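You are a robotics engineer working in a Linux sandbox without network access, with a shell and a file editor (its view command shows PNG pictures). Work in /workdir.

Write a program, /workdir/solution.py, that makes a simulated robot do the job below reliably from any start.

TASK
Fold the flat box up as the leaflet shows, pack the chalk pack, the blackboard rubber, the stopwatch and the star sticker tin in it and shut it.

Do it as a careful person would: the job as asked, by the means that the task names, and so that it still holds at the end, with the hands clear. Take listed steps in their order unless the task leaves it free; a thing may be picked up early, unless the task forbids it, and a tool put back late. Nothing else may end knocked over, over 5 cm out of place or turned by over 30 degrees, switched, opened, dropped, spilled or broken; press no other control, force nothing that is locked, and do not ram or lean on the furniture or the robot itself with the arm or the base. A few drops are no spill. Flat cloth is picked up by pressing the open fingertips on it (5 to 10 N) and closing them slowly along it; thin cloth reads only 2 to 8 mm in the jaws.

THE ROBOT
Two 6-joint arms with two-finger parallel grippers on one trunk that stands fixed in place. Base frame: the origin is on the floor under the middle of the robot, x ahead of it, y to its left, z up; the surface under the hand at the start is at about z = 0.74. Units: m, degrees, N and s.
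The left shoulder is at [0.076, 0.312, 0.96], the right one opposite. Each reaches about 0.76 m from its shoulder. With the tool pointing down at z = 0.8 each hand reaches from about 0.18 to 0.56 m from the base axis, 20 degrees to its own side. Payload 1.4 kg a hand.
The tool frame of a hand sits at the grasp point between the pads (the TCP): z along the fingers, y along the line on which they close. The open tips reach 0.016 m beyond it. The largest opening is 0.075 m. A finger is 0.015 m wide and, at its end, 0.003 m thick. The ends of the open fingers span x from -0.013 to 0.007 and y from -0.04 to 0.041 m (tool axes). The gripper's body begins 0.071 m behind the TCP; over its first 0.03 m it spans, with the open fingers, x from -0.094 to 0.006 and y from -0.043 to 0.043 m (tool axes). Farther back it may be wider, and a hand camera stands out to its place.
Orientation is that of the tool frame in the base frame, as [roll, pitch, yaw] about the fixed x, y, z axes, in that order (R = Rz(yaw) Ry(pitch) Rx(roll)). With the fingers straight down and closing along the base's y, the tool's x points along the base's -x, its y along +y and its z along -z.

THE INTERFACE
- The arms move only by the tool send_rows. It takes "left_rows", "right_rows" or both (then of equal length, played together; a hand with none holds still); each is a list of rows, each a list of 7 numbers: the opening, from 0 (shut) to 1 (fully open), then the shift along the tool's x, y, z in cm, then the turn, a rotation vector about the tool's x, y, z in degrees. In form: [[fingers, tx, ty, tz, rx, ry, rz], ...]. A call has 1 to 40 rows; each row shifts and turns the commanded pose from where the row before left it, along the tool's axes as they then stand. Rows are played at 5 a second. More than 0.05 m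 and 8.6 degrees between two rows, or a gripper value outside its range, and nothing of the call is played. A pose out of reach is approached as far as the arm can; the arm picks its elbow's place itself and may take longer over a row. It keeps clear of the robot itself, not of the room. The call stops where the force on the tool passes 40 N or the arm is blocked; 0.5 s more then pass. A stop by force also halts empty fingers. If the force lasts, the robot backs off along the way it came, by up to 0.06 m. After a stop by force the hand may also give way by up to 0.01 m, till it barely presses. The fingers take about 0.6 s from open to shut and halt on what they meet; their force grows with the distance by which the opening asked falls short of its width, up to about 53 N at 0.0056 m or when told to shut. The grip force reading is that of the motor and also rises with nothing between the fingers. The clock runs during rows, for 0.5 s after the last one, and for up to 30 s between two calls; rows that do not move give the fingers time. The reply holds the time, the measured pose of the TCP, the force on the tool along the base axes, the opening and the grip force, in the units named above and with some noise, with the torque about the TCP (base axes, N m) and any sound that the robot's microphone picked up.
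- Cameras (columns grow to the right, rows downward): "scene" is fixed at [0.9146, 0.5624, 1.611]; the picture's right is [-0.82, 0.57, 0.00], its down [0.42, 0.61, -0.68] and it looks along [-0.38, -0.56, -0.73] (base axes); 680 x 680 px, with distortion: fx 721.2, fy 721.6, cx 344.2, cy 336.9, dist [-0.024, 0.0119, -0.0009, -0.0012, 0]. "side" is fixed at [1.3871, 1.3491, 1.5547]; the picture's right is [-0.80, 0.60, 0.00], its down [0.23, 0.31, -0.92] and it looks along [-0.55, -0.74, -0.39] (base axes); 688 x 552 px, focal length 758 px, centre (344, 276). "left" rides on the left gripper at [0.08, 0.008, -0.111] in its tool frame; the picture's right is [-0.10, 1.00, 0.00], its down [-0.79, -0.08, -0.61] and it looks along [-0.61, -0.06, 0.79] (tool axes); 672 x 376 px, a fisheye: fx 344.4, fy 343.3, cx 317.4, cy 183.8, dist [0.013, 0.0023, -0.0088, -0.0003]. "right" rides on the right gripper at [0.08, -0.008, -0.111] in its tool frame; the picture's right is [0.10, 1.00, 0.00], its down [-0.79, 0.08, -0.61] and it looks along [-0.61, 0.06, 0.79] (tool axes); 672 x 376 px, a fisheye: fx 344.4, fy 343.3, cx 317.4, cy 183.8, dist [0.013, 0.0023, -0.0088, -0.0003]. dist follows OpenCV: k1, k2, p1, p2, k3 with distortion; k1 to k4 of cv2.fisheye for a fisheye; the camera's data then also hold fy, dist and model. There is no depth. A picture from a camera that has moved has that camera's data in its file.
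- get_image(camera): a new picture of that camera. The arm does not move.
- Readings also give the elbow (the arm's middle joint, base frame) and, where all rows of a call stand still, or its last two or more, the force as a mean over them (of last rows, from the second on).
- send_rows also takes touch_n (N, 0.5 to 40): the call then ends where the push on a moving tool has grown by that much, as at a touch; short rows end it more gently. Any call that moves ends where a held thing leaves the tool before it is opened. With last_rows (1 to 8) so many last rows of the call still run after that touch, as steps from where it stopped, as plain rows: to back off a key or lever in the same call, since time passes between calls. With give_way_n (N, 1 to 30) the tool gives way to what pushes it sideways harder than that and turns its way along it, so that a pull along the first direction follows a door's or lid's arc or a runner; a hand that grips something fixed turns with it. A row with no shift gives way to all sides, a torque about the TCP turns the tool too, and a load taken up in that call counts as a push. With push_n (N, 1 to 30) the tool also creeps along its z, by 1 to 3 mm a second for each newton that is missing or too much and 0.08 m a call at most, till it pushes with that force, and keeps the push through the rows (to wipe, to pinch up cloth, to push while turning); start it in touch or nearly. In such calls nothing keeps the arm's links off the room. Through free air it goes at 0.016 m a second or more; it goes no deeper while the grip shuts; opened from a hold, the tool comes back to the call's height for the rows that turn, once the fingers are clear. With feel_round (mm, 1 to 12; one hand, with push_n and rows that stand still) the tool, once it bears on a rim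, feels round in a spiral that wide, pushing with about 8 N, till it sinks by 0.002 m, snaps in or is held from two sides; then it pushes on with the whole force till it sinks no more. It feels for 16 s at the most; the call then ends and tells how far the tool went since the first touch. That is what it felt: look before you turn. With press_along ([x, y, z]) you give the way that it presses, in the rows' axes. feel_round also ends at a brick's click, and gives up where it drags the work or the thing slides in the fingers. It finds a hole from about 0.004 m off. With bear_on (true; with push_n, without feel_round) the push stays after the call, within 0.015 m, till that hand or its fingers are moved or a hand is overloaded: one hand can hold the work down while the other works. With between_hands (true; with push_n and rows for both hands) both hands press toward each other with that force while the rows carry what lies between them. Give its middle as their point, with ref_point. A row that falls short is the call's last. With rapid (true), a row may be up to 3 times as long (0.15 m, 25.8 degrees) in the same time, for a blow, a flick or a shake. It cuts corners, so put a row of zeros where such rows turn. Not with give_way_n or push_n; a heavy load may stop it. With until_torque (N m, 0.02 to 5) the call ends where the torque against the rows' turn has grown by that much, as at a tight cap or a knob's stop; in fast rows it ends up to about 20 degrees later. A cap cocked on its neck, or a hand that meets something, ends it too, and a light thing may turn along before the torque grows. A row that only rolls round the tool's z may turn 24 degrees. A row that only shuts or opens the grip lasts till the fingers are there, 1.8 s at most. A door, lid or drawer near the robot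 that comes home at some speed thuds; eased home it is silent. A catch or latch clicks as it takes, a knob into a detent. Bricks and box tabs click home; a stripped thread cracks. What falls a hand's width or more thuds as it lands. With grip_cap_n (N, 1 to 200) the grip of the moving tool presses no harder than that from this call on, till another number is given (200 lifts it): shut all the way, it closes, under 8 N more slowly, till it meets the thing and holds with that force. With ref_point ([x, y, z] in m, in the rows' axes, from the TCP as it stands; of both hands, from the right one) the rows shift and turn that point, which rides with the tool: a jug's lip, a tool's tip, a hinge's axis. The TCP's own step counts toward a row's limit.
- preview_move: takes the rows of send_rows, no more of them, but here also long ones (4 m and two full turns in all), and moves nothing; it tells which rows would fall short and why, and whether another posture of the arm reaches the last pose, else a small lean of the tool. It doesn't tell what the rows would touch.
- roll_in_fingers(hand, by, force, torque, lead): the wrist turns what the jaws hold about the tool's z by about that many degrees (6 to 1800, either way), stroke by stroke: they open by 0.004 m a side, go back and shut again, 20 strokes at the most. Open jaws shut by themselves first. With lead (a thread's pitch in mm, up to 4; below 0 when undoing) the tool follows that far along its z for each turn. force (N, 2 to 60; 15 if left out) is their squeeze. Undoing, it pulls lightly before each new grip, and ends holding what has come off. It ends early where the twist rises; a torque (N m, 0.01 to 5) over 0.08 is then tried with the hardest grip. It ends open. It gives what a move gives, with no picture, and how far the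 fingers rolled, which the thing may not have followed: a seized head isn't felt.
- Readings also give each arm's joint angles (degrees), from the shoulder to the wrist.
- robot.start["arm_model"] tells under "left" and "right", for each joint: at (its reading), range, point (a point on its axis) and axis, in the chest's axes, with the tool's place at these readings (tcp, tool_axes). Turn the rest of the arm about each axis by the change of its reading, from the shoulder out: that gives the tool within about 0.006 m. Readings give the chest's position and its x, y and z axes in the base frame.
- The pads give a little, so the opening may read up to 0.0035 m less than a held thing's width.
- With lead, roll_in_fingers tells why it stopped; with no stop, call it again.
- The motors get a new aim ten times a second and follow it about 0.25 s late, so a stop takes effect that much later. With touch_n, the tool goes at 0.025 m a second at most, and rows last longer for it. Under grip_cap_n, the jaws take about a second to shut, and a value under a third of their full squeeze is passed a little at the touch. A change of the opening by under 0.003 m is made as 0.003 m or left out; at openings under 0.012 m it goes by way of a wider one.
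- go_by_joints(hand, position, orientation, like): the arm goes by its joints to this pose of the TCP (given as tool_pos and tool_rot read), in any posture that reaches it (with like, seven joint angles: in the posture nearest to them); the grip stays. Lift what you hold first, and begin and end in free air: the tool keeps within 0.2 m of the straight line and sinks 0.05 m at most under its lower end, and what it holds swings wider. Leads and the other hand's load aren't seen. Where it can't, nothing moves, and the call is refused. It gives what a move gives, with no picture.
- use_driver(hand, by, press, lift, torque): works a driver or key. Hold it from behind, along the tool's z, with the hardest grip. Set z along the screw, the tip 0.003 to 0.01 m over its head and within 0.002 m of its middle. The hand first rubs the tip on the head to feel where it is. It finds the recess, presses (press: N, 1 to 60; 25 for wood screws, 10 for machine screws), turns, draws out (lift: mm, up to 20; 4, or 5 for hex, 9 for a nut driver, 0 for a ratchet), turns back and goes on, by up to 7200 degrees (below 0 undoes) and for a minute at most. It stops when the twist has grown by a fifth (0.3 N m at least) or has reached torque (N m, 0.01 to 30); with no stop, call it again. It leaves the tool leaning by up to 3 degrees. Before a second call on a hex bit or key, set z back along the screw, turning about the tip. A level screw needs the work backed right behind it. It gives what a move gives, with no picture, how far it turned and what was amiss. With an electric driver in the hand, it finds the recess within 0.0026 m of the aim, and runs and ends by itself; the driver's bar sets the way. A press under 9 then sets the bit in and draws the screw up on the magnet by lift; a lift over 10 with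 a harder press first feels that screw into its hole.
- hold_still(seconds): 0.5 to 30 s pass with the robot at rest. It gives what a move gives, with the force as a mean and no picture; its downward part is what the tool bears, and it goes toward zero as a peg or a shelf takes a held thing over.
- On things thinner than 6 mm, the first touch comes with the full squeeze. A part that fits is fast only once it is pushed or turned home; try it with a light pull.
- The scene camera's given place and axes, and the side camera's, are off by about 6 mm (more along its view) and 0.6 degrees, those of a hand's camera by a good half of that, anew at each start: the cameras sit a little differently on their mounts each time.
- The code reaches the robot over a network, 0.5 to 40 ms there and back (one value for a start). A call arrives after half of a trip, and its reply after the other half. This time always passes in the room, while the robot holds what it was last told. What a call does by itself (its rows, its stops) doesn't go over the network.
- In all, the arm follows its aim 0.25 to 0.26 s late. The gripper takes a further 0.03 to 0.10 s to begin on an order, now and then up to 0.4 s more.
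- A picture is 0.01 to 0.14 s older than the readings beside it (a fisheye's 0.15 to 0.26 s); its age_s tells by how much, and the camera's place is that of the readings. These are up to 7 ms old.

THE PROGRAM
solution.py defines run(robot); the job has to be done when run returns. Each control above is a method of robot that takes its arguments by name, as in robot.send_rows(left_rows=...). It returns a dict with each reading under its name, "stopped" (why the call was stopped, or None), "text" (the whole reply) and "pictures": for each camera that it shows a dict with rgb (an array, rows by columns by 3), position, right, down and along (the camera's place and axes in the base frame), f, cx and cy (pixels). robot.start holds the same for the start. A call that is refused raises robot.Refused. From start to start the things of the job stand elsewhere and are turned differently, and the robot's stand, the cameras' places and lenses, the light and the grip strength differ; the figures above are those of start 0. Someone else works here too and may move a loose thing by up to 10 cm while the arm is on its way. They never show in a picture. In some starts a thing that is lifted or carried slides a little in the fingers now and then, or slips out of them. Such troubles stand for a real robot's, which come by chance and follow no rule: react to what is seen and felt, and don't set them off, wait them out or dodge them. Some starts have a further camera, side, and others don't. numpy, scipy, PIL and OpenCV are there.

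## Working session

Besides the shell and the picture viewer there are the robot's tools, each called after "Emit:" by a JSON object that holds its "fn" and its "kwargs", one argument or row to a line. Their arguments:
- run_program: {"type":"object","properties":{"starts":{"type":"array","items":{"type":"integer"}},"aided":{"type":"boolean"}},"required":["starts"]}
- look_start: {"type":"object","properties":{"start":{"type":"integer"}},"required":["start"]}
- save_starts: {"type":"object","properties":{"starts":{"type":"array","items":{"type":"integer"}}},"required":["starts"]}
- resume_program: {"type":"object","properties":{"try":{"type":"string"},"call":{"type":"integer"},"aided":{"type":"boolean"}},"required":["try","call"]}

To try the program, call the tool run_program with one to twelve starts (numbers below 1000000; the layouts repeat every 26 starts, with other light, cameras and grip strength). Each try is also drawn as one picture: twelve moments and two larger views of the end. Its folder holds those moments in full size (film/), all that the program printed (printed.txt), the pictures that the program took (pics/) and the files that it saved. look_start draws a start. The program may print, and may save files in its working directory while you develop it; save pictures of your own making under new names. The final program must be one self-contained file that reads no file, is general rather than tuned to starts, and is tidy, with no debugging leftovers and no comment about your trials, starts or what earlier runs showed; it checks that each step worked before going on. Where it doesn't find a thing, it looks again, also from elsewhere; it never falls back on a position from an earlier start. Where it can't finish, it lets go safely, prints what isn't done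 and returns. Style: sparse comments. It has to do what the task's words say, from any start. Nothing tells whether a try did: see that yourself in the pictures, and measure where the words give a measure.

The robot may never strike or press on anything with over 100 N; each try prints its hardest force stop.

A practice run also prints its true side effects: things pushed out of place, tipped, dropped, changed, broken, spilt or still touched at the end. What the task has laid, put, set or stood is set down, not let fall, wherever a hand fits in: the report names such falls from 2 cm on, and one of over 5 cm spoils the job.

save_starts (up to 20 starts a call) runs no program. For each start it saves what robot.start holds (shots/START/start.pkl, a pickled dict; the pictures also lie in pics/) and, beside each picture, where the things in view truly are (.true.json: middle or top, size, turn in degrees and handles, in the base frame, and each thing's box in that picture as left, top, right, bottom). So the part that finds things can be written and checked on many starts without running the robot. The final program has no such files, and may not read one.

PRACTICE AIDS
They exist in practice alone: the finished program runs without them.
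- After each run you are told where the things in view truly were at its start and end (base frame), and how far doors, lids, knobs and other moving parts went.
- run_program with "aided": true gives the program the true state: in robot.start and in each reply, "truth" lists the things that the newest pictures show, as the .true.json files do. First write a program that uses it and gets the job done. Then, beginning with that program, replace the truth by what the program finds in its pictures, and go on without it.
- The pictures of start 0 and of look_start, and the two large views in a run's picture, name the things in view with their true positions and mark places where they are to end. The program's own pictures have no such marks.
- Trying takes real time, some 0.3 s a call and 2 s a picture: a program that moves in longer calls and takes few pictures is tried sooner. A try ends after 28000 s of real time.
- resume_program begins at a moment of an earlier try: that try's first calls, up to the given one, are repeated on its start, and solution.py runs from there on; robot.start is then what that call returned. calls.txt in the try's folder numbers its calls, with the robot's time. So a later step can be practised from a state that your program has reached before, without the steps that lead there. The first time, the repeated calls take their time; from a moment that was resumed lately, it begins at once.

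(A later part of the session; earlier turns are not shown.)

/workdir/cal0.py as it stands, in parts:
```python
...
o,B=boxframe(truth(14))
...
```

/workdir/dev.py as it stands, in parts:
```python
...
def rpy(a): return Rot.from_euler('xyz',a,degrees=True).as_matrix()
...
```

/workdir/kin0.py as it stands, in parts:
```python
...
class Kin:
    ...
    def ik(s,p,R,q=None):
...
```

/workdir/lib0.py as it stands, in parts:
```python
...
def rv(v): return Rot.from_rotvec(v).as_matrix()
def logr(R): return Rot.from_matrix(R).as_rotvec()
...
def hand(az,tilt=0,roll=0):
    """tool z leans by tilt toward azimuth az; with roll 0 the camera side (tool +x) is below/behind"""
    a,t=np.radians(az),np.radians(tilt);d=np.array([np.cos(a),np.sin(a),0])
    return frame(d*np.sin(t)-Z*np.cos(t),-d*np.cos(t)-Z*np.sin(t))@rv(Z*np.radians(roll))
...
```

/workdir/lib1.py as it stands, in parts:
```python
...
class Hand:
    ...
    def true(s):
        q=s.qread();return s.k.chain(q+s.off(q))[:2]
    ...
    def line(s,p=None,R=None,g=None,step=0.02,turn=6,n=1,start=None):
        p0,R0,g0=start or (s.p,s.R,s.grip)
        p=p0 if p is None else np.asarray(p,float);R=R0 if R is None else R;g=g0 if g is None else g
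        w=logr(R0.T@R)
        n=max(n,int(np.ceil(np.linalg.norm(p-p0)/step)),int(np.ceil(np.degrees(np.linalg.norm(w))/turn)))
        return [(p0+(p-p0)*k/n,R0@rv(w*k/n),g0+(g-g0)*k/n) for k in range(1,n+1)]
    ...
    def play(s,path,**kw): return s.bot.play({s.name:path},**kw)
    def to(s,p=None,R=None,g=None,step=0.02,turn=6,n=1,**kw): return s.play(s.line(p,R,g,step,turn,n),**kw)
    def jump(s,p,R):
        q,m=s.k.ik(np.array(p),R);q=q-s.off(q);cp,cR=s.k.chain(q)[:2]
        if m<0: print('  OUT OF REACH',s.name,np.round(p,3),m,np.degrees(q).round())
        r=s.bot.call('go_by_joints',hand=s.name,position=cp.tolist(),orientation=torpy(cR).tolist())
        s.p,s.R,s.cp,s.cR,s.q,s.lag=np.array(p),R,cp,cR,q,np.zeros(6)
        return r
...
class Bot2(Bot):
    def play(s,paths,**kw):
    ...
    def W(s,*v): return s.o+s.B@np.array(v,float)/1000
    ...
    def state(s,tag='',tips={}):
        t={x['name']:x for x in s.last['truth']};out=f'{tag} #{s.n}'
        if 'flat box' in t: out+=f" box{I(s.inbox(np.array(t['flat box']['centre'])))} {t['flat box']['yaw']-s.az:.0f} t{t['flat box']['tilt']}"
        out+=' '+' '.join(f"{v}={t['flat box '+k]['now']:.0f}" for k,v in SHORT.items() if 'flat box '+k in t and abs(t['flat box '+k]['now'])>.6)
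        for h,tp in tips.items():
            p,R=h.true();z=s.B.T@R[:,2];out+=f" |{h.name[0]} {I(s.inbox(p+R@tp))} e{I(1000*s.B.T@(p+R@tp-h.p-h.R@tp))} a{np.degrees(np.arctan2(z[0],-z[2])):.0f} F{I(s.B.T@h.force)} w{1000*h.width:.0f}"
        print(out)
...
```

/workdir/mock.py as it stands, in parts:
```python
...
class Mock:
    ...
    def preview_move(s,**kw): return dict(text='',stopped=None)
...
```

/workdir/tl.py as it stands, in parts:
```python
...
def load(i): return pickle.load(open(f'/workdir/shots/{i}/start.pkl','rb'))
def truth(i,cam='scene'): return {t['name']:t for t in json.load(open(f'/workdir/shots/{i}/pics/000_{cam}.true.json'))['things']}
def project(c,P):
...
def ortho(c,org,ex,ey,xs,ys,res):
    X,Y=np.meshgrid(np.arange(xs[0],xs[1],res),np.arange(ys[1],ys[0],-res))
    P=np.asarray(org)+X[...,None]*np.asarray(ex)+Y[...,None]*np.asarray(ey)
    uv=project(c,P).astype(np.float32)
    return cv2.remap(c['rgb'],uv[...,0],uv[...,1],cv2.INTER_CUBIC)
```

Emit:
{"fn": "run_program", "kwargs": {
  "starts": [14],
  "aided": true
}}

```text
start 14: the program ran to its end; ended at 66 s after 35 calls; force stops 0; side effects: none; picture: runs/015_start14/film.png
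truly, at the start (base frame, m): flat box middle [0.364, -0.112, 0.741], turned -132.0 degrees; chalk pack middle [0.488, 0.113, 0.754], turned 51.0 degrees; flat box inside top [0.366, -0.113, 0.743], turned -132.0 degrees; blackboard rubber middle [0.558, 0.051, 0.754], turned 44.0 degrees; stopwatch middle [0.563, 0.197, 0.753], turned 58.0 degrees; star sticker tin middle [0.633, 0.132, 0.753], turned 33.0 degrees; flat box front wall middle [0.282, -0.038, 0.741], turned to -0.0 degrees (shut 90.0, open 0.0); flat box right side middle [0.28, -0.206, 0.741], turned to 0.0 degrees (shut 90.0, open 0.0); flat box wall top middle [0.261, -0.019, 0.741], turned to -0.0 degrees (shut 90.0, open 0.0); flat box left front ear middle [0.365, 0.057, 0.741], turned to -0.0 degrees (shut 90.0, open 0.0); flat box right front ear middle [0.196, -0.131, 0.741], turned to -0.0 degrees (shut 90.0, open 0.0); flat box inner wall middle [0.241, -0.001, 0.741], turned to -0.0 degrees (shut 90.0, open 0.0); flat box back wall middle [0.447, -0.187, 0.741], turned to -0.0 degrees (shut 90.0, open 0.0); flat box left side middle [0.449, -0.018, 0.741], turned to 0.0 degrees (shut 90.0, open 0.0); flat box right back ear middle [0.362, -0.28, 0.741], turned to 0.0 degrees (shut 90.0, open 0.0); desk things tray middle [0.558, 0.119, 0.746], turned 48.0 degrees
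truly, at the end (base frame, m): flat box middle [0.375, -0.1, 0.742], turned -134.0 degrees; chalk pack middle [0.488, 0.113, 0.754], turned 51.0 degrees; flat box inside top [0.376, -0.101, 0.743], turned -134.0 degrees; blackboard rubber middle [0.558, 0.051, 0.754], turned 44.0 degrees; stopwatch middle [0.563, 0.197, 0.753], turned 58.0 degrees; star sticker tin middle [0.633, 0.132, 0.753], turned 33.0 degrees; flat box right side middle [0.287, -0.191, 0.742], turned to -0.0 degrees (shut 90.0, open 0.0); flat box right back ear middle [0.367, -0.267, 0.742], turned to 0.3 degrees (shut 90.0, open 0.0); flat box right front ear middle [0.207, -0.113, 0.742], turned to 0.5 degrees (shut 90.0, open 0.0); flat box left side middle [0.462, -0.009, 0.744], turned to 5.0 degrees (shut 90.0, open 0.0); flat box back wall middle [0.455, -0.177, 0.742], turned to -0.0 degrees (shut 90.0, open 0.0); flat box left front ear middle [0.381, 0.069, 0.744], turned to 0.0 degrees (shut 90.0, open 0.0); flat box front wall middle [0.295, -0.023, 0.742], turned to 0.7 degrees (shut 90.0, open 0.0); desk things tray middle [0.558, 0.119, 0.746], turned 48.0 degrees; flat box left back ear middle [0.542, -0.086, 0.744], turned to 0.4 degrees (shut 90.0, open 0.0); flat box wall top middle [0.275, -0.003, 0.742], turned to -0.0 degrees (shut 90.0, open 0.0)
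truly, parts that move: flat box front wall turns from 90 (shut) to 0 (open) degrees: -0 at the start, -0 to 1.9 on the way, 0.7 at the end; flat box right side turns from 90 (shut) to 0 (open) degrees: 0 at the start, -0.1 to 4.1 on the way, -0 at the end; flat box wall top turns from 90 (shut) to 0 (open) degrees: -0 at the start, -0 to -0 on the way, -0 at the end; flat box left front ear turns from 90 (shut) to 0 (open) degrees: -0 at the start, -0 to -0 on the way, 0 at the end; flat box right front ear turns from 90 (shut) to 0 (open) degrees: -0 at the start, -0 to 0.5 on the way, 0.5 at the end; flat box inner wall turns from 90 (shut) to 0 (open) degrees: -0 at the start, -0 to -0 on the way, -0 at the end; flat box back wall turns from 90 (shut) to 0 (open) degrees: -0 at the start, -0 to 6.9 on the way, -0 at the end; flat box left side turns from 90 (shut) to 0 (open) degrees: 0 at the start, 0 to 24.2 on the way, 5 at the end
push #4 box(-1,1,2) -0 t0  |r (150,-1,0) e(-2,-1,0) a-4 F(9,0,0) w75
lift #5 box(-10,0,44) -0 t24 Ls=24 Rs=4 F=2 B=7 |r (124,-2,107) e(-4,-2,0) a16 F(9,-2,0) w75
lower #6 box(0,0,2) -0 t0 Rs=1 F=1 |r (150,1,30) e(1,1,-1) a2 F(-3,2,-1) w75
free #7 box(0,0,2) -0 t0 Rs=1 F=1 |r (171,-2,28) e(1,-2,0) a-5 F(-5,1,-2) w75
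hook #8 box(0,0,2) -0 t0 Rs=1 F=1 |r (172,-2,0) e(33,-1,16) a-18 F(6,3,22) w75
up 30 #9 box(0,0,2) -0 t0 Rs=1 F=1 |r (96,-1,95) e(0,-1,-5) a-18 F(4,-2,-1) w75
up 60 #10 box(0,0,2) -0 t0 Rs=1 F=1 Lw=1 |r (3,-3,151) e(-6,-3,-38) a-15 F(4,-1,-2) w75
grip #11 box(0,0,2) -0 t0 Rs=1 F=1 Lw=1 |r (2,-4,151) e(-5,-4,-38) a-15 F(-5,1,1) w0
Lfree #14 box(0,0,1) -0 t0 Ls=5 Rs=1 F=1 |r (2,-4,151) e(-5,-4,-38) a-15 F(-3,1,1) w0
down #15 box(0,0,1) -0 t0 Ls=5 Rs=1 F=1 |r (164,-9,1) e(57,-9,-14) a-1 F(0,-2,2) w0
fold 80 #16 box(0,0,1) -0 t0 Ls=5 Rs=1 F=1 |r (157,-5,1) e(53,-5,-14) a8 F(4,-1,3) w0
rest #17 box(0,0,1) -0 t0 Ls=5 Rs=1 F=1 |r (166,-9,0) e(57,-9,-12) a-8 F(-3,1,-1) w0
fold 100 #19 box(-10,2,1) -1 t0 Ls=5 Rs=1 F=1 |r (146,-2,0) e(47,-2,-15) a33 F(4,-2,2) w0
rest #20 box(-10,2,2) -1 t0 Ls=5 Rs=1 F=1 |r (143,-5,6) e(38,-5,-8) a7 F(-2,0,-2) w30
fold 110 #22 box(-11,2,2) -1 t0 Ls=5 F=1 |r (144,-2,0) e(47,-2,-15) a43 F(2,-1,1) w0
rest #23 box(-12,1,1) -2 t0 Ls=5 F=1 |r (143,-5,8) e(40,-5,-7) a18 F(-1,0,-1) w30
fold 120 #25 box(-12,1,2) -2 t0 Ls=5 F=1 |r (143,-2,0) e(48,-2,-14) a54 F(6,-1,4) w0
rest #26 box(-13,1,2) -2 t0 Ls=5 F=1 |r (142,-4,11) e(42,-4,-4) a28 F(-2,1,-1) w30
fold 130 #28 box(-15,2,2) -2 t0 Ls=5 F=1 |r (139,-2,0) e(47,-2,-12) a59 F(15,-4,12) w0
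rest #29 box(-16,0,2) -2 t0 Ls=5 F=1 |r (144,-5,12) e(46,-5,-2) a36 F(-2,1,0) w30
  OUT OF REACH right [ 0.311 -0.171  0.76 ] -1.7233881485180436 [ 27.  68.  71.  90. 103.  74.]
fold 140 #31 box(-16,0,2) -2 t0 Ls=5 F=1 |r (138,-3,0) e(47,-3,-11) a59 F(15,-4,14) w0
rest #32 box(-16,0,2) -2 t0 Ls=5 F=1 |r (144,-3,13) e(49,-3,-1) a37 F(-2,1,-1) w30
```

```bash
cd /workdir
cat > e4.py <<'E'
TZ=.0145
def run(robot):
    np.set_printoptions(suppress=True)
    b=Bot2(robot,14);L,R=b.L,b.R
    X,Y=b.B[:,0],b.B[:,1]
    TIP=np.array([0,0,TZ])
    def ori(a,t=0,flip=0): return rv(-Y*np.radians(a))@hand(b.az+90,t,180*flip)
    def pose(p,Rm,w=0,F=(0,0,0),side=0,g=None):
        t=TIP+np.array([0,1,0])*np.sign(Rm[:,1]@X)*side*w/2000
        return (b.W(*p)-Rm@t,Rm,(w if g is None else g)/75,b.B@np.array(F,float),t)
    def pv(h,p,Rm):
        r=robot.preview_move(**{h.name+'_rows':[[1,*(100*h.cR.T@(p-h.cp)),*np.degrees(logr(h.cR.T@Rm))]]});return r
    R.jump(*pose((165,0,70),ori(0),75,side=1)[:2])
    r=pv(R,*pose((165,0,40),ori(-35),75,side=1)[:2]);print({k:v for k,v in r.items() if k!='truth'})
    r=R.play([pose((165,0,40),ori(-a),75,side=1) for a in range(0,36,5)]);print(r['text'][:420],[k for k in r],r['stopped']);b.state('x',{R:TIP})
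    print(r['right_joint angles'])
E
cat lib0.py kin0.py lib1.py e4.py > solution.py
```

```text
(no output)
```

Emit:
{"fn": "run_program", "kwargs": {
  "starts": [14],
  "aided": true
}}

```text
start 14: the program ran to its end; ended at 3 s after 3 calls; force stops 0; side effects: none; picture: runs/016_start14/film.png
truly, at the start (base frame, m): flat box middle [0.364, -0.112, 0.741], turned -132.0 degrees; chalk pack middle [0.488, 0.113, 0.754], turned 51.0 degrees; flat box inside top [0.366, -0.113, 0.743], turned -132.0 degrees; blackboard rubber middle [0.558, 0.051, 0.754], turned 44.0 degrees; stopwatch middle [0.563, 0.197, 0.753], turned 58.0 degrees; star sticker tin middle [0.633, 0.132, 0.753], turned 33.0 degrees; flat box front wall middle [0.282, -0.038, 0.741], turned to -0.0 degrees (shut 90.0, open 0.0); flat box right side middle [0.28, -0.206, 0.741], turned to 0.0 degrees (shut 90.0, open 0.0); flat box wall top middle [0.261, -0.019, 0.741], turned to -0.0 degrees (shut 90.0, open 0.0); flat box left front ear middle [0.365, 0.057, 0.741], turned to -0.0 degrees (shut 90.0, open 0.0); flat box right front ear middle [0.196, -0.131, 0.741], turned to -0.0 degrees (shut 90.0, open 0.0); flat box inner wall middle [0.241, -0.001, 0.741], turned to -0.0 degrees (shut 90.0, open 0.0); flat box back wall middle [0.447, -0.187, 0.741], turned to -0.0 degrees (shut 90.0, open 0.0); flat box left side middle [0.449, -0.018, 0.741], turned to 0.0 degrees (shut 90.0, open 0.0); flat box right back ear middle [0.362, -0.28, 0.741], turned to 0.0 degrees (shut 90.0, open 0.0); desk things tray middle [0.558, 0.119, 0.746], turned 48.0 degrees
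truly, at the end (base frame, m): flat box middle [0.364, -0.112, 0.741], turned -132.0 degrees; chalk pack middle [0.488, 0.113, 0.754], turned 51.0 degrees; flat box inside top [0.366, -0.113, 0.743], turned -132.0 degrees; blackboard rubber middle [0.558, 0.051, 0.754], turned 44.0 degrees; stopwatch middle [0.563, 0.197, 0.753], turned 58.0 degrees; star sticker tin middle [0.633, 0.132, 0.753], turned 33.0 degrees; flat box right side middle [0.28, -0.206, 0.741], turned to 0.0 degrees (shut 90.0, open 0.0); flat box right back ear middle [0.362, -0.28, 0.741], turned to 0.0 degrees (shut 90.0, open 0.0); flat box right front ear middle [0.196, -0.131, 0.741], turned to -0.0 degrees (shut 90.0, open 0.0); flat box back wall middle [0.447, -0.187, 0.741], turned to -0.0 degrees (shut 90.0, open 0.0); flat box front wall middle [0.282, -0.038, 0.741], turned to -0.0 degrees (shut 90.0, open 0.0); flat box wall top middle [0.261, -0.019, 0.741], turned to -0.0 degrees (shut 90.0, open 0.0); flat box inner wall middle [0.241, -0.001, 0.741], turned to -0.0 degrees (shut 90.0, open 0.0); flat box right lid wing middle [0.451, -0.346, 0.741], turned to 0.0 degrees (shut 90.0, open 0.0); flat box left front ear middle [0.365, 0.057, 0.741], turned to -0.0 degrees (shut 90.0, open 0.0); flat box lid middle [0.526, -0.258, 0.741], turned to 0.0 degrees (shut 90.0, open 0.0)
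truly, parts that move: flat box front wall turns from 90 (shut) to 0 (open) degrees: -0 at the start, -0 to -0 on the way, -0 at the end; flat box right side turns from 90 (shut) to 0 (open) degrees: 0 at the start, 0 to 0 on the way, 0 at the end; flat box wall top turns from 90 (shut) to 0 (open) degrees: -0 at the start, -0 to -0 on the way, -0 at the end; flat box left front ear turns from 90 (shut) to 0 (open) degrees: -0 at the start, -0 to -0 on the way, -0 at the end; flat box right front ear turns from 90 (shut) to 0 (open) degrees: -0 at the start, -0 to -0 on the way, -0 at the end; flat box inner wall turns from 90 (shut) to 0 (open) degrees: -0 at the start, -0 to -0 on the way, -0 at the end; flat box back wall turns from 90 (shut) to 0 (open) degrees: -0 at the start, -0 to -0 on the way, -0 at the end; flat box left side turns from 90 (shut) to 0 (open) degrees: 0 at the start, 0 to 0 on the way, 0 at the end
{'stopped': None, 'text': 'every row is in reach', 'every row is in reach': '', 'pictures': {}}
time_s: 3.5
left_tool_pos: [0.3541, 0.174, 0.9535]
left_tool_rot: [-179.3, 0.2, -180.0]
left_ft_force: [-0.9, 1.0, -0.1]
left_torque: [-0.01, 0.02, 0.01]
left_grip_width: 0.0749
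left_gripper_force: 0.1
left_joint angles: [20.2, 19.3, 0.0, 87.9, 72.3, 89.5, 20.1]
left_elbow: [0.1609, 0.263, 1.2092]
right_tool_pos: [0.2699, -0.2159, 0.8177]
right_tool_rot: [142.9, 0.8, 140.7]
right_ft_force: [3.5, 0.4, -1.1]
right_torq ['stopped', 'text', 'time_s', 'left_tool_pos', 'left_tool_rot', 'left_ft_force', 'left_torque', 'left_grip_width', 'left_gripper_force', 'left_joint angles', 'left_elbow', 'right_tool_pos', 'right_tool_rot', 'right_ft_force', 'right_torque', 'right_grip_width', 'right_gripper_force', 'right_joint angles', 'right_elbow', "right joints allow a turn about the tool's z of", 'chest position', 'chest axes', 'truth', 'pictures'] None
x #2 box(0,0,1) -0 t0  |r (135,1,61) e(1,1,0) a-35 F(-3,2,-1) w75
[-6.4, -3.6, 0.0, 161.4, -0.7, 59.9, 38.8]
```

```bash
cd /workdir; cat > e4.py <<'E'
import re
def run(robot):
    np.set_printoptions(suppress=True)
    b=Bot2(robot,14);L,R=b.L,b.R
    def pv(h,path):
        rows=[];cp,cR=h.cp,h.cR
        for p,Rm in path:
            rows.append([0,*(100*cR.T@(p-cp)),*np.degrees(logr(cR.T@Rm))]);cp,cR=p,Rm
        return robot.preview_move(**{h.name+'_rows':rows})['text']
    L.jump([0.3,0.45,0.93],hand(0));R.jump([.38,-.3,.85],hand(0))
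    base=np.array([.06,-.3,0])
    first=1
    for az in (0,40):
      d=np.array([np.cos(np.radians(az)),np.sin(np.radians(az)),0])
      for tilt in (0,20,35,55):
        for roll in (0,90,-90):
            Rm=hand(az,tilt,roll);rr=np.arange(.40,.09,-.01)
            t=pv(R,[(base+d*r+.76*Z,Rm) for r in rr])
            if first: print(t[:900]);first=0
            m=re.search(r'rows? (\d+)',t);k=int(m[1])-1 if m else -1
            q,mg=R.k.ik(base+d*rr[k]+.76*Z,Rm)
            print(az,tilt,roll,'r %.2f'%rr[k],np.degrees(q).round(),re.sub(r'[\d.,\-]+','',t)[20:90])
E
cat lib0.py kin0.py lib1.py e4.py > solution.py
```

```text
(no output)
```

Emit:
{"fn": "run_program", "kwargs": {
  "starts": [14]
}}

```text
start 14: the program crashed; ended at 0 s after 0 calls; force stops 0; side effects: none; picture: runs/017_start14/film.png
truly, at the start (base frame, m): flat box middle [0.364, -0.112, 0.741], turned -132.0 degrees; chalk pack middle [0.488, 0.113, 0.754], turned 51.0 degrees; flat box inside top [0.366, -0.113, 0.743], turned -132.0 degrees; blackboard rubber middle [0.558, 0.051, 0.754], turned 44.0 degrees; stopwatch middle [0.563, 0.197, 0.753], turned 58.0 degrees; star sticker tin middle [0.633, 0.132, 0.753], turned 33.0 degrees; flat box front wall middle [0.282, -0.038, 0.741], turned to -0.0 degrees (shut 90.0, open 0.0); flat box right side middle [0.28, -0.206, 0.741], turned to 0.0 degrees (shut 90.0, open 0.0); flat box wall top middle [0.261, -0.019, 0.741], turned to -0.0 degrees (shut 90.0, open 0.0); flat box left front ear middle [0.365, 0.057, 0.741], turned to -0.0 degrees (shut 90.0, open 0.0); flat box right front ear middle [0.196, -0.131, 0.741], turned to -0.0 degrees (shut 90.0, open 0.0); flat box inner wall middle [0.241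, -0.001, 0.741], turned to -0.0 degrees (shut 90.0, open 0.0); flat box back wall middle [0.447, -0.187, 0.741], turned to -0.0 degrees (shut 90.0, open 0.0); flat box left side middle [0.449, -0.018, 0.741], turned to 0.0 degrees (shut 90.0, open 0.0); flat box right back ear middle [0.362, -0.28, 0.741], turned to 0.0 degrees (shut 90.0, open 0.0); desk things tray middle [0.558, 0.119, 0.746], turned 48.0 degrees
truly, at the end (base frame, m): flat box middle [0.364, -0.112, 0.741], turned -132.0 degrees; chalk pack middle [0.488, 0.113, 0.754], turned 51.0 degrees; flat box inside top [0.366, -0.113, 0.743], turned -132.0 degrees; blackboard rubber middle [0.558, 0.051, 0.754], turned 44.0 degrees; stopwatch middle [0.563, 0.197, 0.753], turned 58.0 degrees; star sticker tin middle [0.633, 0.132, 0.753], turned 33.0 degrees; flat box front wall middle [0.282, -0.038, 0.741], turned to -0.0 degrees (shut 90.0, open 0.0); flat box right side middle [0.28, -0.206, 0.741], turned to 0.0 degrees (shut 90.0, open 0.0); flat box wall top middle [0.261, -0.019, 0.741], turned to -0.0 degrees (shut 90.0, open 0.0); flat box left front ear middle [0.365, 0.057, 0.741], turned to -0.0 degrees (shut 90.0, open 0.0); flat box right front ear middle [0.196, -0.131, 0.741], turned to -0.0 degrees (shut 90.0, open 0.0); flat box inner wall middle [0.241, -0.001, 0.741], turned to -0.0 degrees (shut 90.0, open 0.0); flat box back wall middle [0.447, -0.187, 0.741], turned to -0.0 degrees (shut 90.0, open 0.0); flat box left side middle [0.449, -0.018, 0.741], turned to 0.0 degrees (shut 90.0, open 0.0); flat box right back ear middle [0.362, -0.28, 0.741], turned to 0.0 degrees (shut 90.0, open 0.0); desk things tray middle [0.558, 0.119, 0.746], turned 48.0 degrees
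truly, parts that move: flat box front wall turns from 90 (shut) to 0 (open) degrees: -0 at the start, -0 to -0 on the way, -0 at the end; flat box right side turns from 90 (shut) to 0 (open) degrees: 0 at the start, 0 to 0 on the way, 0 at the end; flat box wall top turns from 90 (shut) to 0 (open) degrees: -0 at the start, -0 to -0 on the way, -0 at the end; flat box left front ear turns from 90 (shut) to 0 (open) degrees: -0 at the start, -0 to -0 on the way, -0 at the end; flat box right front ear turns from 90 (shut) to 0 (open) degrees: -0 at the start, -0 to -0 on the way, -0 at the end; flat box inner wall turns from 90 (shut) to 0 (open) degrees: -0 at the start, -0 to -0 on the way, -0 at the end; flat box back wall turns from 90 (shut) to 0 (open) degrees: -0 at the start, -0 to -0 on the way, -0 at the end; flat box left side turns from 90 (shut) to 0 (open) degrees: 0 at the start, 0 to 0 on the way, 0 at the end
Traceback (most recent call last):
  File "solution.py", line 198, in run
    b=Bot2(robot,14);L,R=b.L,b.R
  File "solution.py", line 180, in __init__
    s.locate()
    ~~~~~~~~^^
  File "solution.py", line 182, in locate
    t={x['name']:x for x in s.last['truth']}
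                            ~~~~~~^^^^^^^^^
KeyError: 'truth'
```

```bash
cd /workdir; cat >> e4.py <<'E'
    for name,RLm,RRm in (('y-y',hand(0),hand(0)),('cam in',hand(0,0,0)@rv(Z*np.pi/2),hand(0)@rv(-Z*np.pi/2)),('cam out',hand(0)@rv(-Z*np.pi/2),hand(0)@rv(Z*np.pi/2)),
                         ('lean15',hand(-90,15)@rv(-Z*np.pi/2),hand(90,15)@rv(Z*np.pi/2))):
        try:
            R.jump([.36,-.3,.85],RRm);L.jump([.36,.05,.85],RLm);L.to(g=0);R.to(g=0)
            yy=np.arange(-.25,.045,.01)
            t=pv(R,[(np.array([.36,y,.85]),RRm) for y in yy]);m=re.search(r'rows? (\d+)',t);k=int(m[1])-1 if m else -1
            print(name,'Lx',RLm[:,0].round(1),'gap %.2f'%(.05-yy[k]),t[:150])
        except robot.Refused as e: print(name,e)
E
cat lib0.py kin0.py lib1.py e4.py > solution.py
```

```text
(no output)
```

Emit:
{"fn": "run_program", "kwargs": {
  "starts": [14],
  "aided": true
}}

```text
start 14: the program ran to its end; ended at 18 s after 43 calls; force stops 0; side effects: none; picture: runs/018_start14/film.png
truly, at the start (base frame, m): flat box middle [0.364, -0.112, 0.741], turned -132.0 degrees; chalk pack middle [0.488, 0.113, 0.754], turned 51.0 degrees; flat box inside top [0.366, -0.113, 0.743], turned -132.0 degrees; blackboard rubber middle [0.558, 0.051, 0.754], turned 44.0 degrees; stopwatch middle [0.563, 0.197, 0.753], turned 58.0 degrees; star sticker tin middle [0.633, 0.132, 0.753], turned 33.0 degrees; flat box front wall middle [0.282, -0.038, 0.741], turned to -0.0 degrees (shut 90.0, open 0.0); flat box right side middle [0.28, -0.206, 0.741], turned to 0.0 degrees (shut 90.0, open 0.0); flat box wall top middle [0.261, -0.019, 0.741], turned to -0.0 degrees (shut 90.0, open 0.0); flat box left front ear middle [0.365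, 0.057, 0.741], turned to -0.0 degrees (shut 90.0, open 0.0); flat box right front ear middle [0.196, -0.131, 0.741], turned to -0.0 degrees (shut 90.0, open 0.0); flat box inner wall middle [0.241, -0.001, 0.741], turned to -0.0 degrees (shut 90.0, open 0.0); flat box back wall middle [0.447, -0.187, 0.741], turned to -0.0 degrees (shut 90.0, open 0.0); flat box left side middle [0.449, -0.018, 0.741], turned to 0.0 degrees (shut 90.0, open 0.0); flat box right back ear middle [0.362, -0.28, 0.741], turned to 0.0 degrees (shut 90.0, open 0.0); desk things tray middle [0.558, 0.119, 0.746], turned 48.0 degrees
truly, at the end (base frame, m): flat box middle [0.364, -0.112, 0.741], turned -132.0 degrees; chalk pack middle [0.488, 0.113, 0.754], turned 51.0 degrees; flat box inside top [0.366, -0.113, 0.743], turned -132.0 degrees; blackboard rubber middle [0.558, 0.051, 0.754], turned 44.0 degrees; stopwatch middle [0.563, 0.197, 0.753], turned 58.0 degrees; star sticker tin middle [0.633, 0.132, 0.753], turned 33.0 degrees; flat box left front ear middle [0.365, 0.057, 0.741], turned to -0.0 degrees (shut 90.0, open 0.0); flat box right back ear middle [0.362, -0.28, 0.741], turned to 0.0 degrees (shut 90.0, open 0.0); flat box right lid wing middle [0.451, -0.346, 0.741], turned to 0.0 degrees (shut 90.0, open 0.0); flat box left side middle [0.449, -0.018, 0.741], turned to 0.0 degrees (shut 90.0, open 0.0); flat box front wall middle [0.282, -0.038, 0.741], turned to -0.0 degrees (shut 90.0, open 0.0); flat box wall top middle [0.261, -0.019, 0.741], turned to -0.0 degrees (shut 90.0, open 0.0); flat box inner wall middle [0.241, -0.001, 0.741], turned to -0.0 degrees (shut 90.0, open 0.0); flat box right side middle [0.28, -0.206, 0.741], turned to 0.0 degrees (shut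 90.0, open 0.0); flat box back wall middle [0.447, -0.187, 0.741], turned to -0.0 degrees (shut 90.0, open 0.0); flat box lid middle [0.526, -0.258, 0.741], turned to 0.0 degrees (shut 90.0, open 0.0)
truly, parts that move: flat box front wall turns from 90 (shut) to 0 (open) degrees: -0 at the start, -0 to -0 on the way, -0 at the end; flat box right side turns from 90 (shut) to 0 (open) degrees: 0 at the start, 0 to 0 on the way, 0 at the end; flat box wall top turns from 90 (shut) to 0 (open) degrees: -0 at the start, -0 to -0 on the way, -0 at the end; flat box left front ear turns from 90 (shut) to 0 (open) degrees: -0 at the start, -0 to -0 on the way, -0 at the end; flat box right front ear turns from 90 (shut) to 0 (open) degrees: -0 at the start, -0 to -0 on the way, -0 at the end; flat box inner wall turns from 90 (shut) to 0 (open) degrees: -0 at the start, -0 to -0 on the way, -0 at the end; flat box back wall turns from 90 (shut) to 0 (open) degrees: -0 at the start, -0 to -0 on the way, -0 at the end; flat box left side turns from 90 (shut) to 0 (open) degrees: 0 at the start, 0 to 0 on the way, 0 at the end
 joint  at its end ( is at the should
0 55 0 r 0.26 [  0.  38. 178. -91.  90.   0.] l short: row                   (row : joint  at its end ( is at the sh
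0 55 90 r 0.31 [-14.  50. 168. -92.  78.  82.] l short: row                        (row : joint  at its end ( is at t
0 55 -90 r 0.31 [ 14.  50. 168. -92. 102. -82.] l short: row                        (row : joint  at its end ( is at t
40 0 0 r 0.19 [ 40.  17. 144.  19.  90.   0.] l short: row            (row : the arm would meet the robot's body; sh
40 0 90 r 0.19 [ 27.  11. 153.  16.  90.  77.] l short: row            (row : the arm would meet the robot's body; sh
40 0 -90 r 0.27 [ 49.  23. 134.  23.  90. -81.] l short: row                    (row : the arm would meet the robot's 
40 20 0 r 0.27 [ 40.  16. 145.  -1.  90.   0.] l short: row                    (row : the arm would meet the robot's 
40 20 90 r 0.26 [ 28.  13. 157. -10.  86.  79.] l short: row                   (row : the arm would meet the robot's b
40 20 -90 r 0.29 [ 51.  18. 150.  -7.  94. -80.] l short: row                      (row : the arm would meet the robot'
40 35 0 r 0.28 [ 40.  14. 158. -27.  90.   0.] l short: row                     (row : the arm would meet the robot's
40 35 90 r 0.30 [ 28.  22. 161. -37.  83.  80.] l short: row                       (row : the arm would meet the robot
40 35 -90 r 0.28 [ 53.  21. 165. -40.  98. -79.] l short: row                     (row : the arm would meet the robot's
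40 55 0 r 0.26 [ 40.  38. 178. -91.  90.   0.] l short: row                   (row : joint  at its end ( is at the sh
40 55 90 r 0.32 [ 27.  49. 166. -89.  79.  82.] l short: row                         (row : the arm would meet the rob
40 55 -90 r 0.38 [ 50.  44. 153. -72.  98. -84.] l short: row                               (row : the arm would meet t
y-y Lx [-1.  0.  0.] gap 0.14 right hand would fall short: row 17, 18, 19, 20, 21, 22, 23, 24, 25, 26, 27, 28, 29, 30 (row 17: the arm would meet the other arm; short by 0.01 m and
cam in Lx [-0.  1.  0.] gap 0.23 right hand would fall short: row 8, 9, 10, 11, 12, 13, 14, 15, 16, 17, 18, 19, 20, 21, 22, 23, 24, 25, 26, 27, 28, 29, 30 (row 8: the arm would meet t
  OUT OF REACH left [0.36 0.05 0.85] -6.4571972102659005 [ 36.  25. 104.  50.  91. 124.]
cam out it found no way there; nothing moved
lean15 Lx [-1.  0. -0.] gap 0.06 right hand would fall short: row 25, 26, 27, 28, 29, 30 (row 25: the arm would meet the other arm; short by 0.009 m and 0.0 degrees; no clear posture
```

```bash
cd /workdir; head -14 runs/018_start14/printed.txt | cut -c1-620 | sed 's/   */ /g'; tail -1 runs/018_start14/printed.txt; python3 -c "
import pickle;s=pickle.load(open('shots/14/start.pkl','rb'));m=s['arm_model']['right'];print(m['range'])"
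```

```text
right hand would fall short: row 27, 28, 29, 30, 31, 32 (row 27: the arm would meet the robot's body; short by 0.006 m and 0.0 degrees; no clear posture reaches the last pose from here)
0 0 0 r 0.14 [ 0. 9. 156. 15. 90. 0.] l short: row (row : the arm would meet the robot's body; short b
0 0 90 r 0.16 [-15. 6. 160. 14. 90. 75.] l short: row (row : the arm would meet the robot's body; short
0 0 -90 r 0.16 [ 15. 6. 160. 14. 90. -75.] l short: row (row : the arm would meet the robot's body; short
0 20 0 r 0.23 [ 0. 10. 154. -4. 90. 0.] l short: row (row : the arm would meet the robot's body
0 20 90 r 0.18 [-20. 1. 174. -13. 83. 71.] l short: row (row : the arm would meet the robot's body; sho
0 20 -90 r 0.18 [ 20. 1. 174. -13. 97. -71.] l short: row (row : the arm would meet the robot's body; sho
0 35 0 r 0.25 [ 0. 10. 165. -30. 90. 0.] l short: row (row : the arm would meet the robot's bo
0 35 90 r 0.22 [-19. 19. 178. -50. 79. 74.] l short: row (row : joint at its end ( is at the should
0 35 -90 r 0.22 [ 19. 19. 178. -50. 101. -74.] l short: row (row : joint at its end ( is at the should
0 55 0 r 0.26 [ 0. 38. 178. -91. 90. 0.] l short: row (row : joint at its end ( is at the sh
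0 55 90 r 0.31 [-14. 50. 168. -92. 78. 82.] l short: row (row : joint at its end ( is at t
0 55 -90 r 0.31 [ 14. 50. 168. -92. 102. -82.] l short: row (row : joint at its end ( is at t
40 0 0 r 0.19 [ 40. 17. 144. 19. 90. 0.] l short: row (row : the arm would meet the robot's body; sh
lean15 Lx [-1.  0. -0.] gap 0.06 right hand would fall short: row 25, 26, 27, 28, 29, 30 (row 25: the arm would meet the other arm; short by 0.009 m and 0.0 degrees; no clear posture 
[[-148.0, 173.0], [-88.0, 118.0], [0.0, 0.0], [2.0, 175.0], [-88.0, 88.0], [2.0, 178.0], [-118.0, 118.0]]
```

View /workdir/start0/pics/000_side.png

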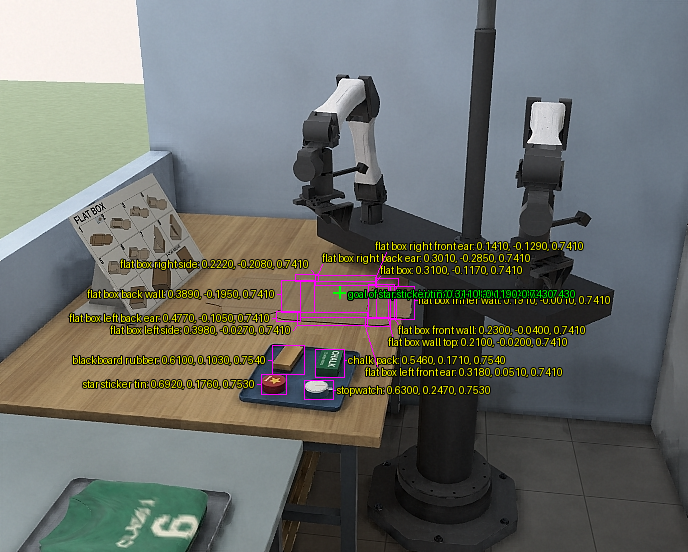

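```bash
cd /workdir
cat tl.py; python3 - <<'E'
import json,glob
names=set()
for n in range(26):
    T={}
    for f in glob.glob(f'shots/{n}/pics/*.true.json'):
        d=json.load(open(f))
        for t in (d if isinstance(d,list) else d['things']): T[t['name']]=t
    names|=set(T)
    b=T['flat box'];t=T.get('desk things tray',{})
    print(n,b['centre'][:2],b['yaw']+90,'tray',t.get('centre',[0,0])[:2],t.get('yaw'),[(k,v.get('centre'),v.get('size'),v.get('yaw')) for k,v in T.items() if 'flat box' not in k and k not in('desk things tray','chalk pack','stopwatch','blackboard rubber','star sticker tin')])
E
```

```text
import pickle,numpy as np,cv2,json
from PIL import Image
def load(i): return pickle.load(open(f'/workdir/shots/{i}/start.pkl','rb'))
def truth(i,cam='scene'): return {t['name']:t for t in json.load(open(f'/workdir/shots/{i}/pics/000_{cam}.true.json'))['things']}
def project(c,P):
    P=np.asarray(P,float); d=P-np.asarray(c['position'])
    x=d@np.asarray(c['right']);y=d@np.asarray(c['down']);z=d@np.asarray(c['along'])
    m=c.get('model')
    if m=='fisheye':
        r=np.hypot(x,y)+1e-12; th=np.arctan2(r,z); k=c['dist']
        td=th*(1+k[0]*th**2+k[1]*th**4+k[2]*th**6+k[3]*th**8)
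        u=x/r*td;v=y/r*td
    else:
        u=x/z;v=y/z
        if m=='radial':
            k1,k2,p1,p2,k3=c['dist'];r2=u*u+v*v;g=1+k1*r2+k2*r2**2+k3*r2**3
            u,v=u*g+2*p1*u*v+p2*(r2+2*u*u),v*g+p1*(r2+2*v*v)+2*p2*u*v
    return np.stack([c['cx']+c['f']*u,c['cy']+c.get('fy',c['f'])*v],-1)
def ortho(c,org,ex,ey,xs,ys,res):
    X,Y=np.meshgrid(np.arange(xs[0],xs[1],res),np.arange(ys[1],ys[0],-res))
    P=np.asarray(org)+X[...,None]*np.asarray(ex)+Y[...,None]*np.asarray(ey)
    uv=project(c,P).astype(np.float32)
    return cv2.remap(c['rgb'],uv[...,0],uv[...,1],cv2.INTER_CUBIC)
0 [0.31, -0.117] -44.0 tray [0, 0] None []
1 [0.276, -0.241] -63.0 tray [0, 0] None []
2 [0.298, -0.132] -34.0 tray [0, 0] None []
3 [0.368, -0.131] -23.0 tray [0, 0] None []
4 [0.355, -0.053] -25.0 tray [0, 0] None []
5 [0.289, -0.128] -50.0 tray [0, 0] None []
6 [0.339, -0.198] 17.0 tray [0, 0] None []
7 [0.325, -0.154] -29.0 tray [0, 0] None []
8 [0.319, -0.169] -43.0 tray [0, 0] None []
9 [0.369, -0.242] -43.0 tray [0, 0] None []
10 [0.467, -0.224] -37.0 tray [0, 0] None []
11 [0.403, -0.168] -15.0 tray [0, 0] None []
12 [0.389, -0.186] -39.0 tray [0, 0] None []
13 [0.309, -0.124] -57.0 tray [0, 0] None []
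14 [0.364, -0.112] -42.0 tray [0.558, 0.119] 48.0 []
15 [0.372, -0.145] -49.0 tray [0, 0] None []
16 [0.405, -0.113] -56.0 tray [0.596, 0.169] -1.0 []
17 [0.364, -0.149] -29.0 tray [0, 0] None []
18 [0.328, 0.156] -10.0 tray [0, 0] None []
19 [0.449, -0.06] -44.0 tray [0.66, 0.199] 135.0 []
20 [0.368, -0.204] -67.0 tray [0, 0] None []
21 [0.382, -0.114] -38.0 tray [0, 0] None []
22 [0.338, -0.171] 19.0 tray [0.404, 0.163] -56.0 []
23 [0.4, -0.201] -16.0 tray [0.611, 0.159] 36.0 []
24 [0.375, -0.258] 8.0 tray [0, 0] None []
25 [0.382, -0.203] -76.0 tray [0.553, 0.103] -129.0 []
```

```bash
cd /workdir; python3 - <<'E'
from tl import *
tiles=[]
for n in range(26):
    c=load(n)['pictures']['scene'];res=.005
    im=ortho(c,[0,0,.74],[0,-1,0],[1,0,0],(-.65,.75),(0,1.0),res).copy()
    px=lambda x,y:(int((-y+.65)/res),int((1-x)/res))
    for y in(.3,-.3): cv2.circle(im,px(.06,y),int(.49/res),(255,0,0),1)
    cv2.line(im,px(.15,.5),px(.15,-.5),(255,255,0),1)
    t=truth(n)['flat box'] if 'flat box' in truth(n) else None
    if t:
        a=np.radians(t['yaw']);B=np.array([[np.cos(a),-np.sin(a)],[np.sin(a),np.cos(a)]])
        P=np.array([[-151,-142],[-100,-142],[-100,-193],[100,-193],[100,-142],[151,-142],[151,138],[138,280],[90,338],[-90,338],[-138,280],[-151,138]])/1000@B.T+t['centre'][:2]
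        cv2.polylines(im,[np.array([px(*p) for p in P])],True,(0,255,0),1)
    cv2.putText(im,str(n),(3,15),0,.6,(255,255,255),2);tiles.append(im[:200,:280])
tiles+=[tiles[0]*0]*4
Image.fromarray(np.vstack([np.hstack(tiles[i*6:i*6+6]) for i in range(5)])).save('v/a.png')
E
```

```text
(no output)
```

View /workdir/v/a.png

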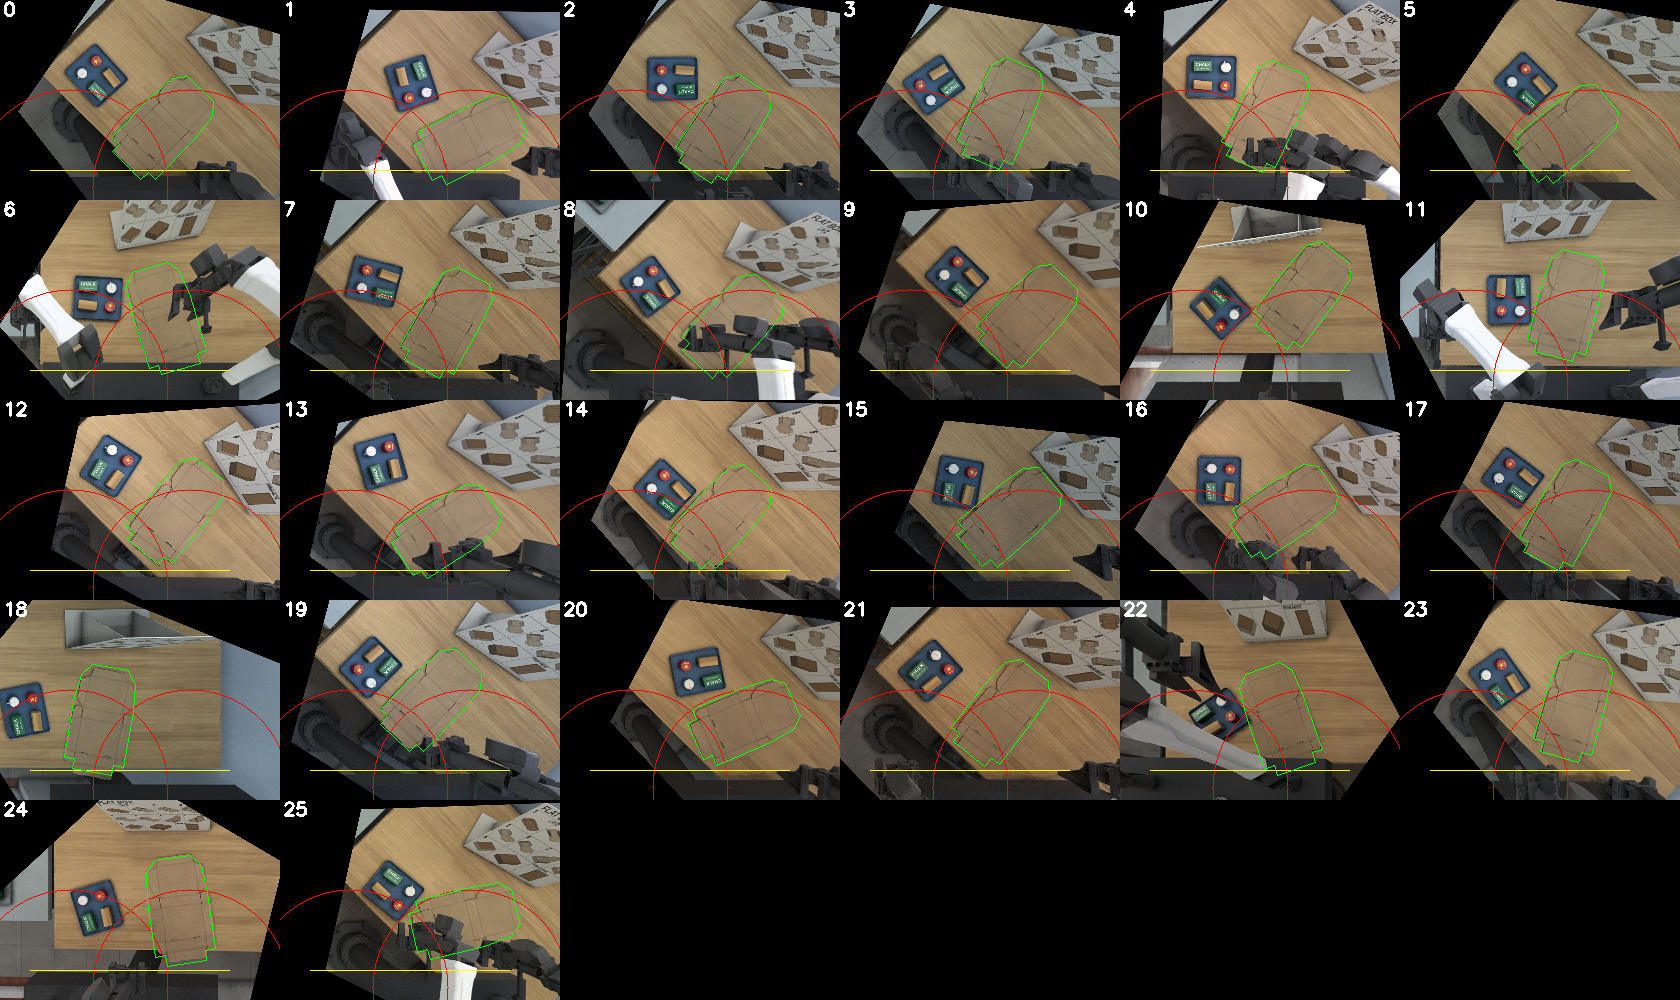

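```bash
cd /workdir; python3 - <<'E'
from tl import *
from dev import rpy
best=[]
for n in range(26):
    s=load(n)
    for cam in('scene','side'):
        if cam not in s['pictures']: continue
        c=s['pictures'][cam]
        for h in('left','right'):
            p=np.array(s[h+'_tool_pos']);R=rpy(s[h+'_tool_rot']);m=p-R[:,2]*.1;d=m-c['position'];D=np.linalg.norm(d);d/=D
            uv=project(c,[p,p-R[:,2]*.22]);H,W=c['rgb'].shape[:2]
            if (uv>20).all() and (uv[:,0]<W-20).all() and (uv[:,1]<H-20).all():
                for ax in(0,1): best.append((ax,abs(d@R[:,ax]),n,cam,h,D))
tiles=[]
for ax in(0,1):
    for b in sorted([b for b in best if b[0]==ax],key=lambda b:-b[1])[:2]:
        print(b);s=load(b[2]);c=s['pictures'][b[3]];h=b[4];p=np.array(s[h+'_tool_pos']);R=rpy(s[h+'_tool_rot'])
        im=ortho(c,p,R[:,1-ax],-R[:,2],(-.16,.16),(-.04,.32),.0008);im=np.clip((im/255.)**.5*255,0,255).astype(np.uint8).copy()
        for k in range(-3,4): cv2.line(im,(int((.16+k*.05)/.0008),0),(int((.16+k*.05)/.0008),450),(255,0,0) if k else (0,255,0),1)
        for k in range(0,7): cv2.line(im,(0,int((.32-k*.05)/.0008)),(400,int((.32-k*.05)/.0008)),(255,0,0) if k else (0,255,0),1)
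        tiles.append(im[:450,:400])
Image.fromarray(np.hstack(tiles)).save('v/a.png')
E
```

```text
(0, np.float64(0.8741868300851314), 10, 'scene', 'right', np.float64(1.0079302241077635))
(0, np.float64(0.8707891171886576), 12, 'side', 'left', np.float64(1.1494413848057683))
(1, np.float64(0.9972720990241916), 7, 'side', 'right', np.float64(1.0437716926362623))
(1, np.float64(0.9940212163612218), 21, 'side', 'right', np.float64(1.5238460626660764))
```

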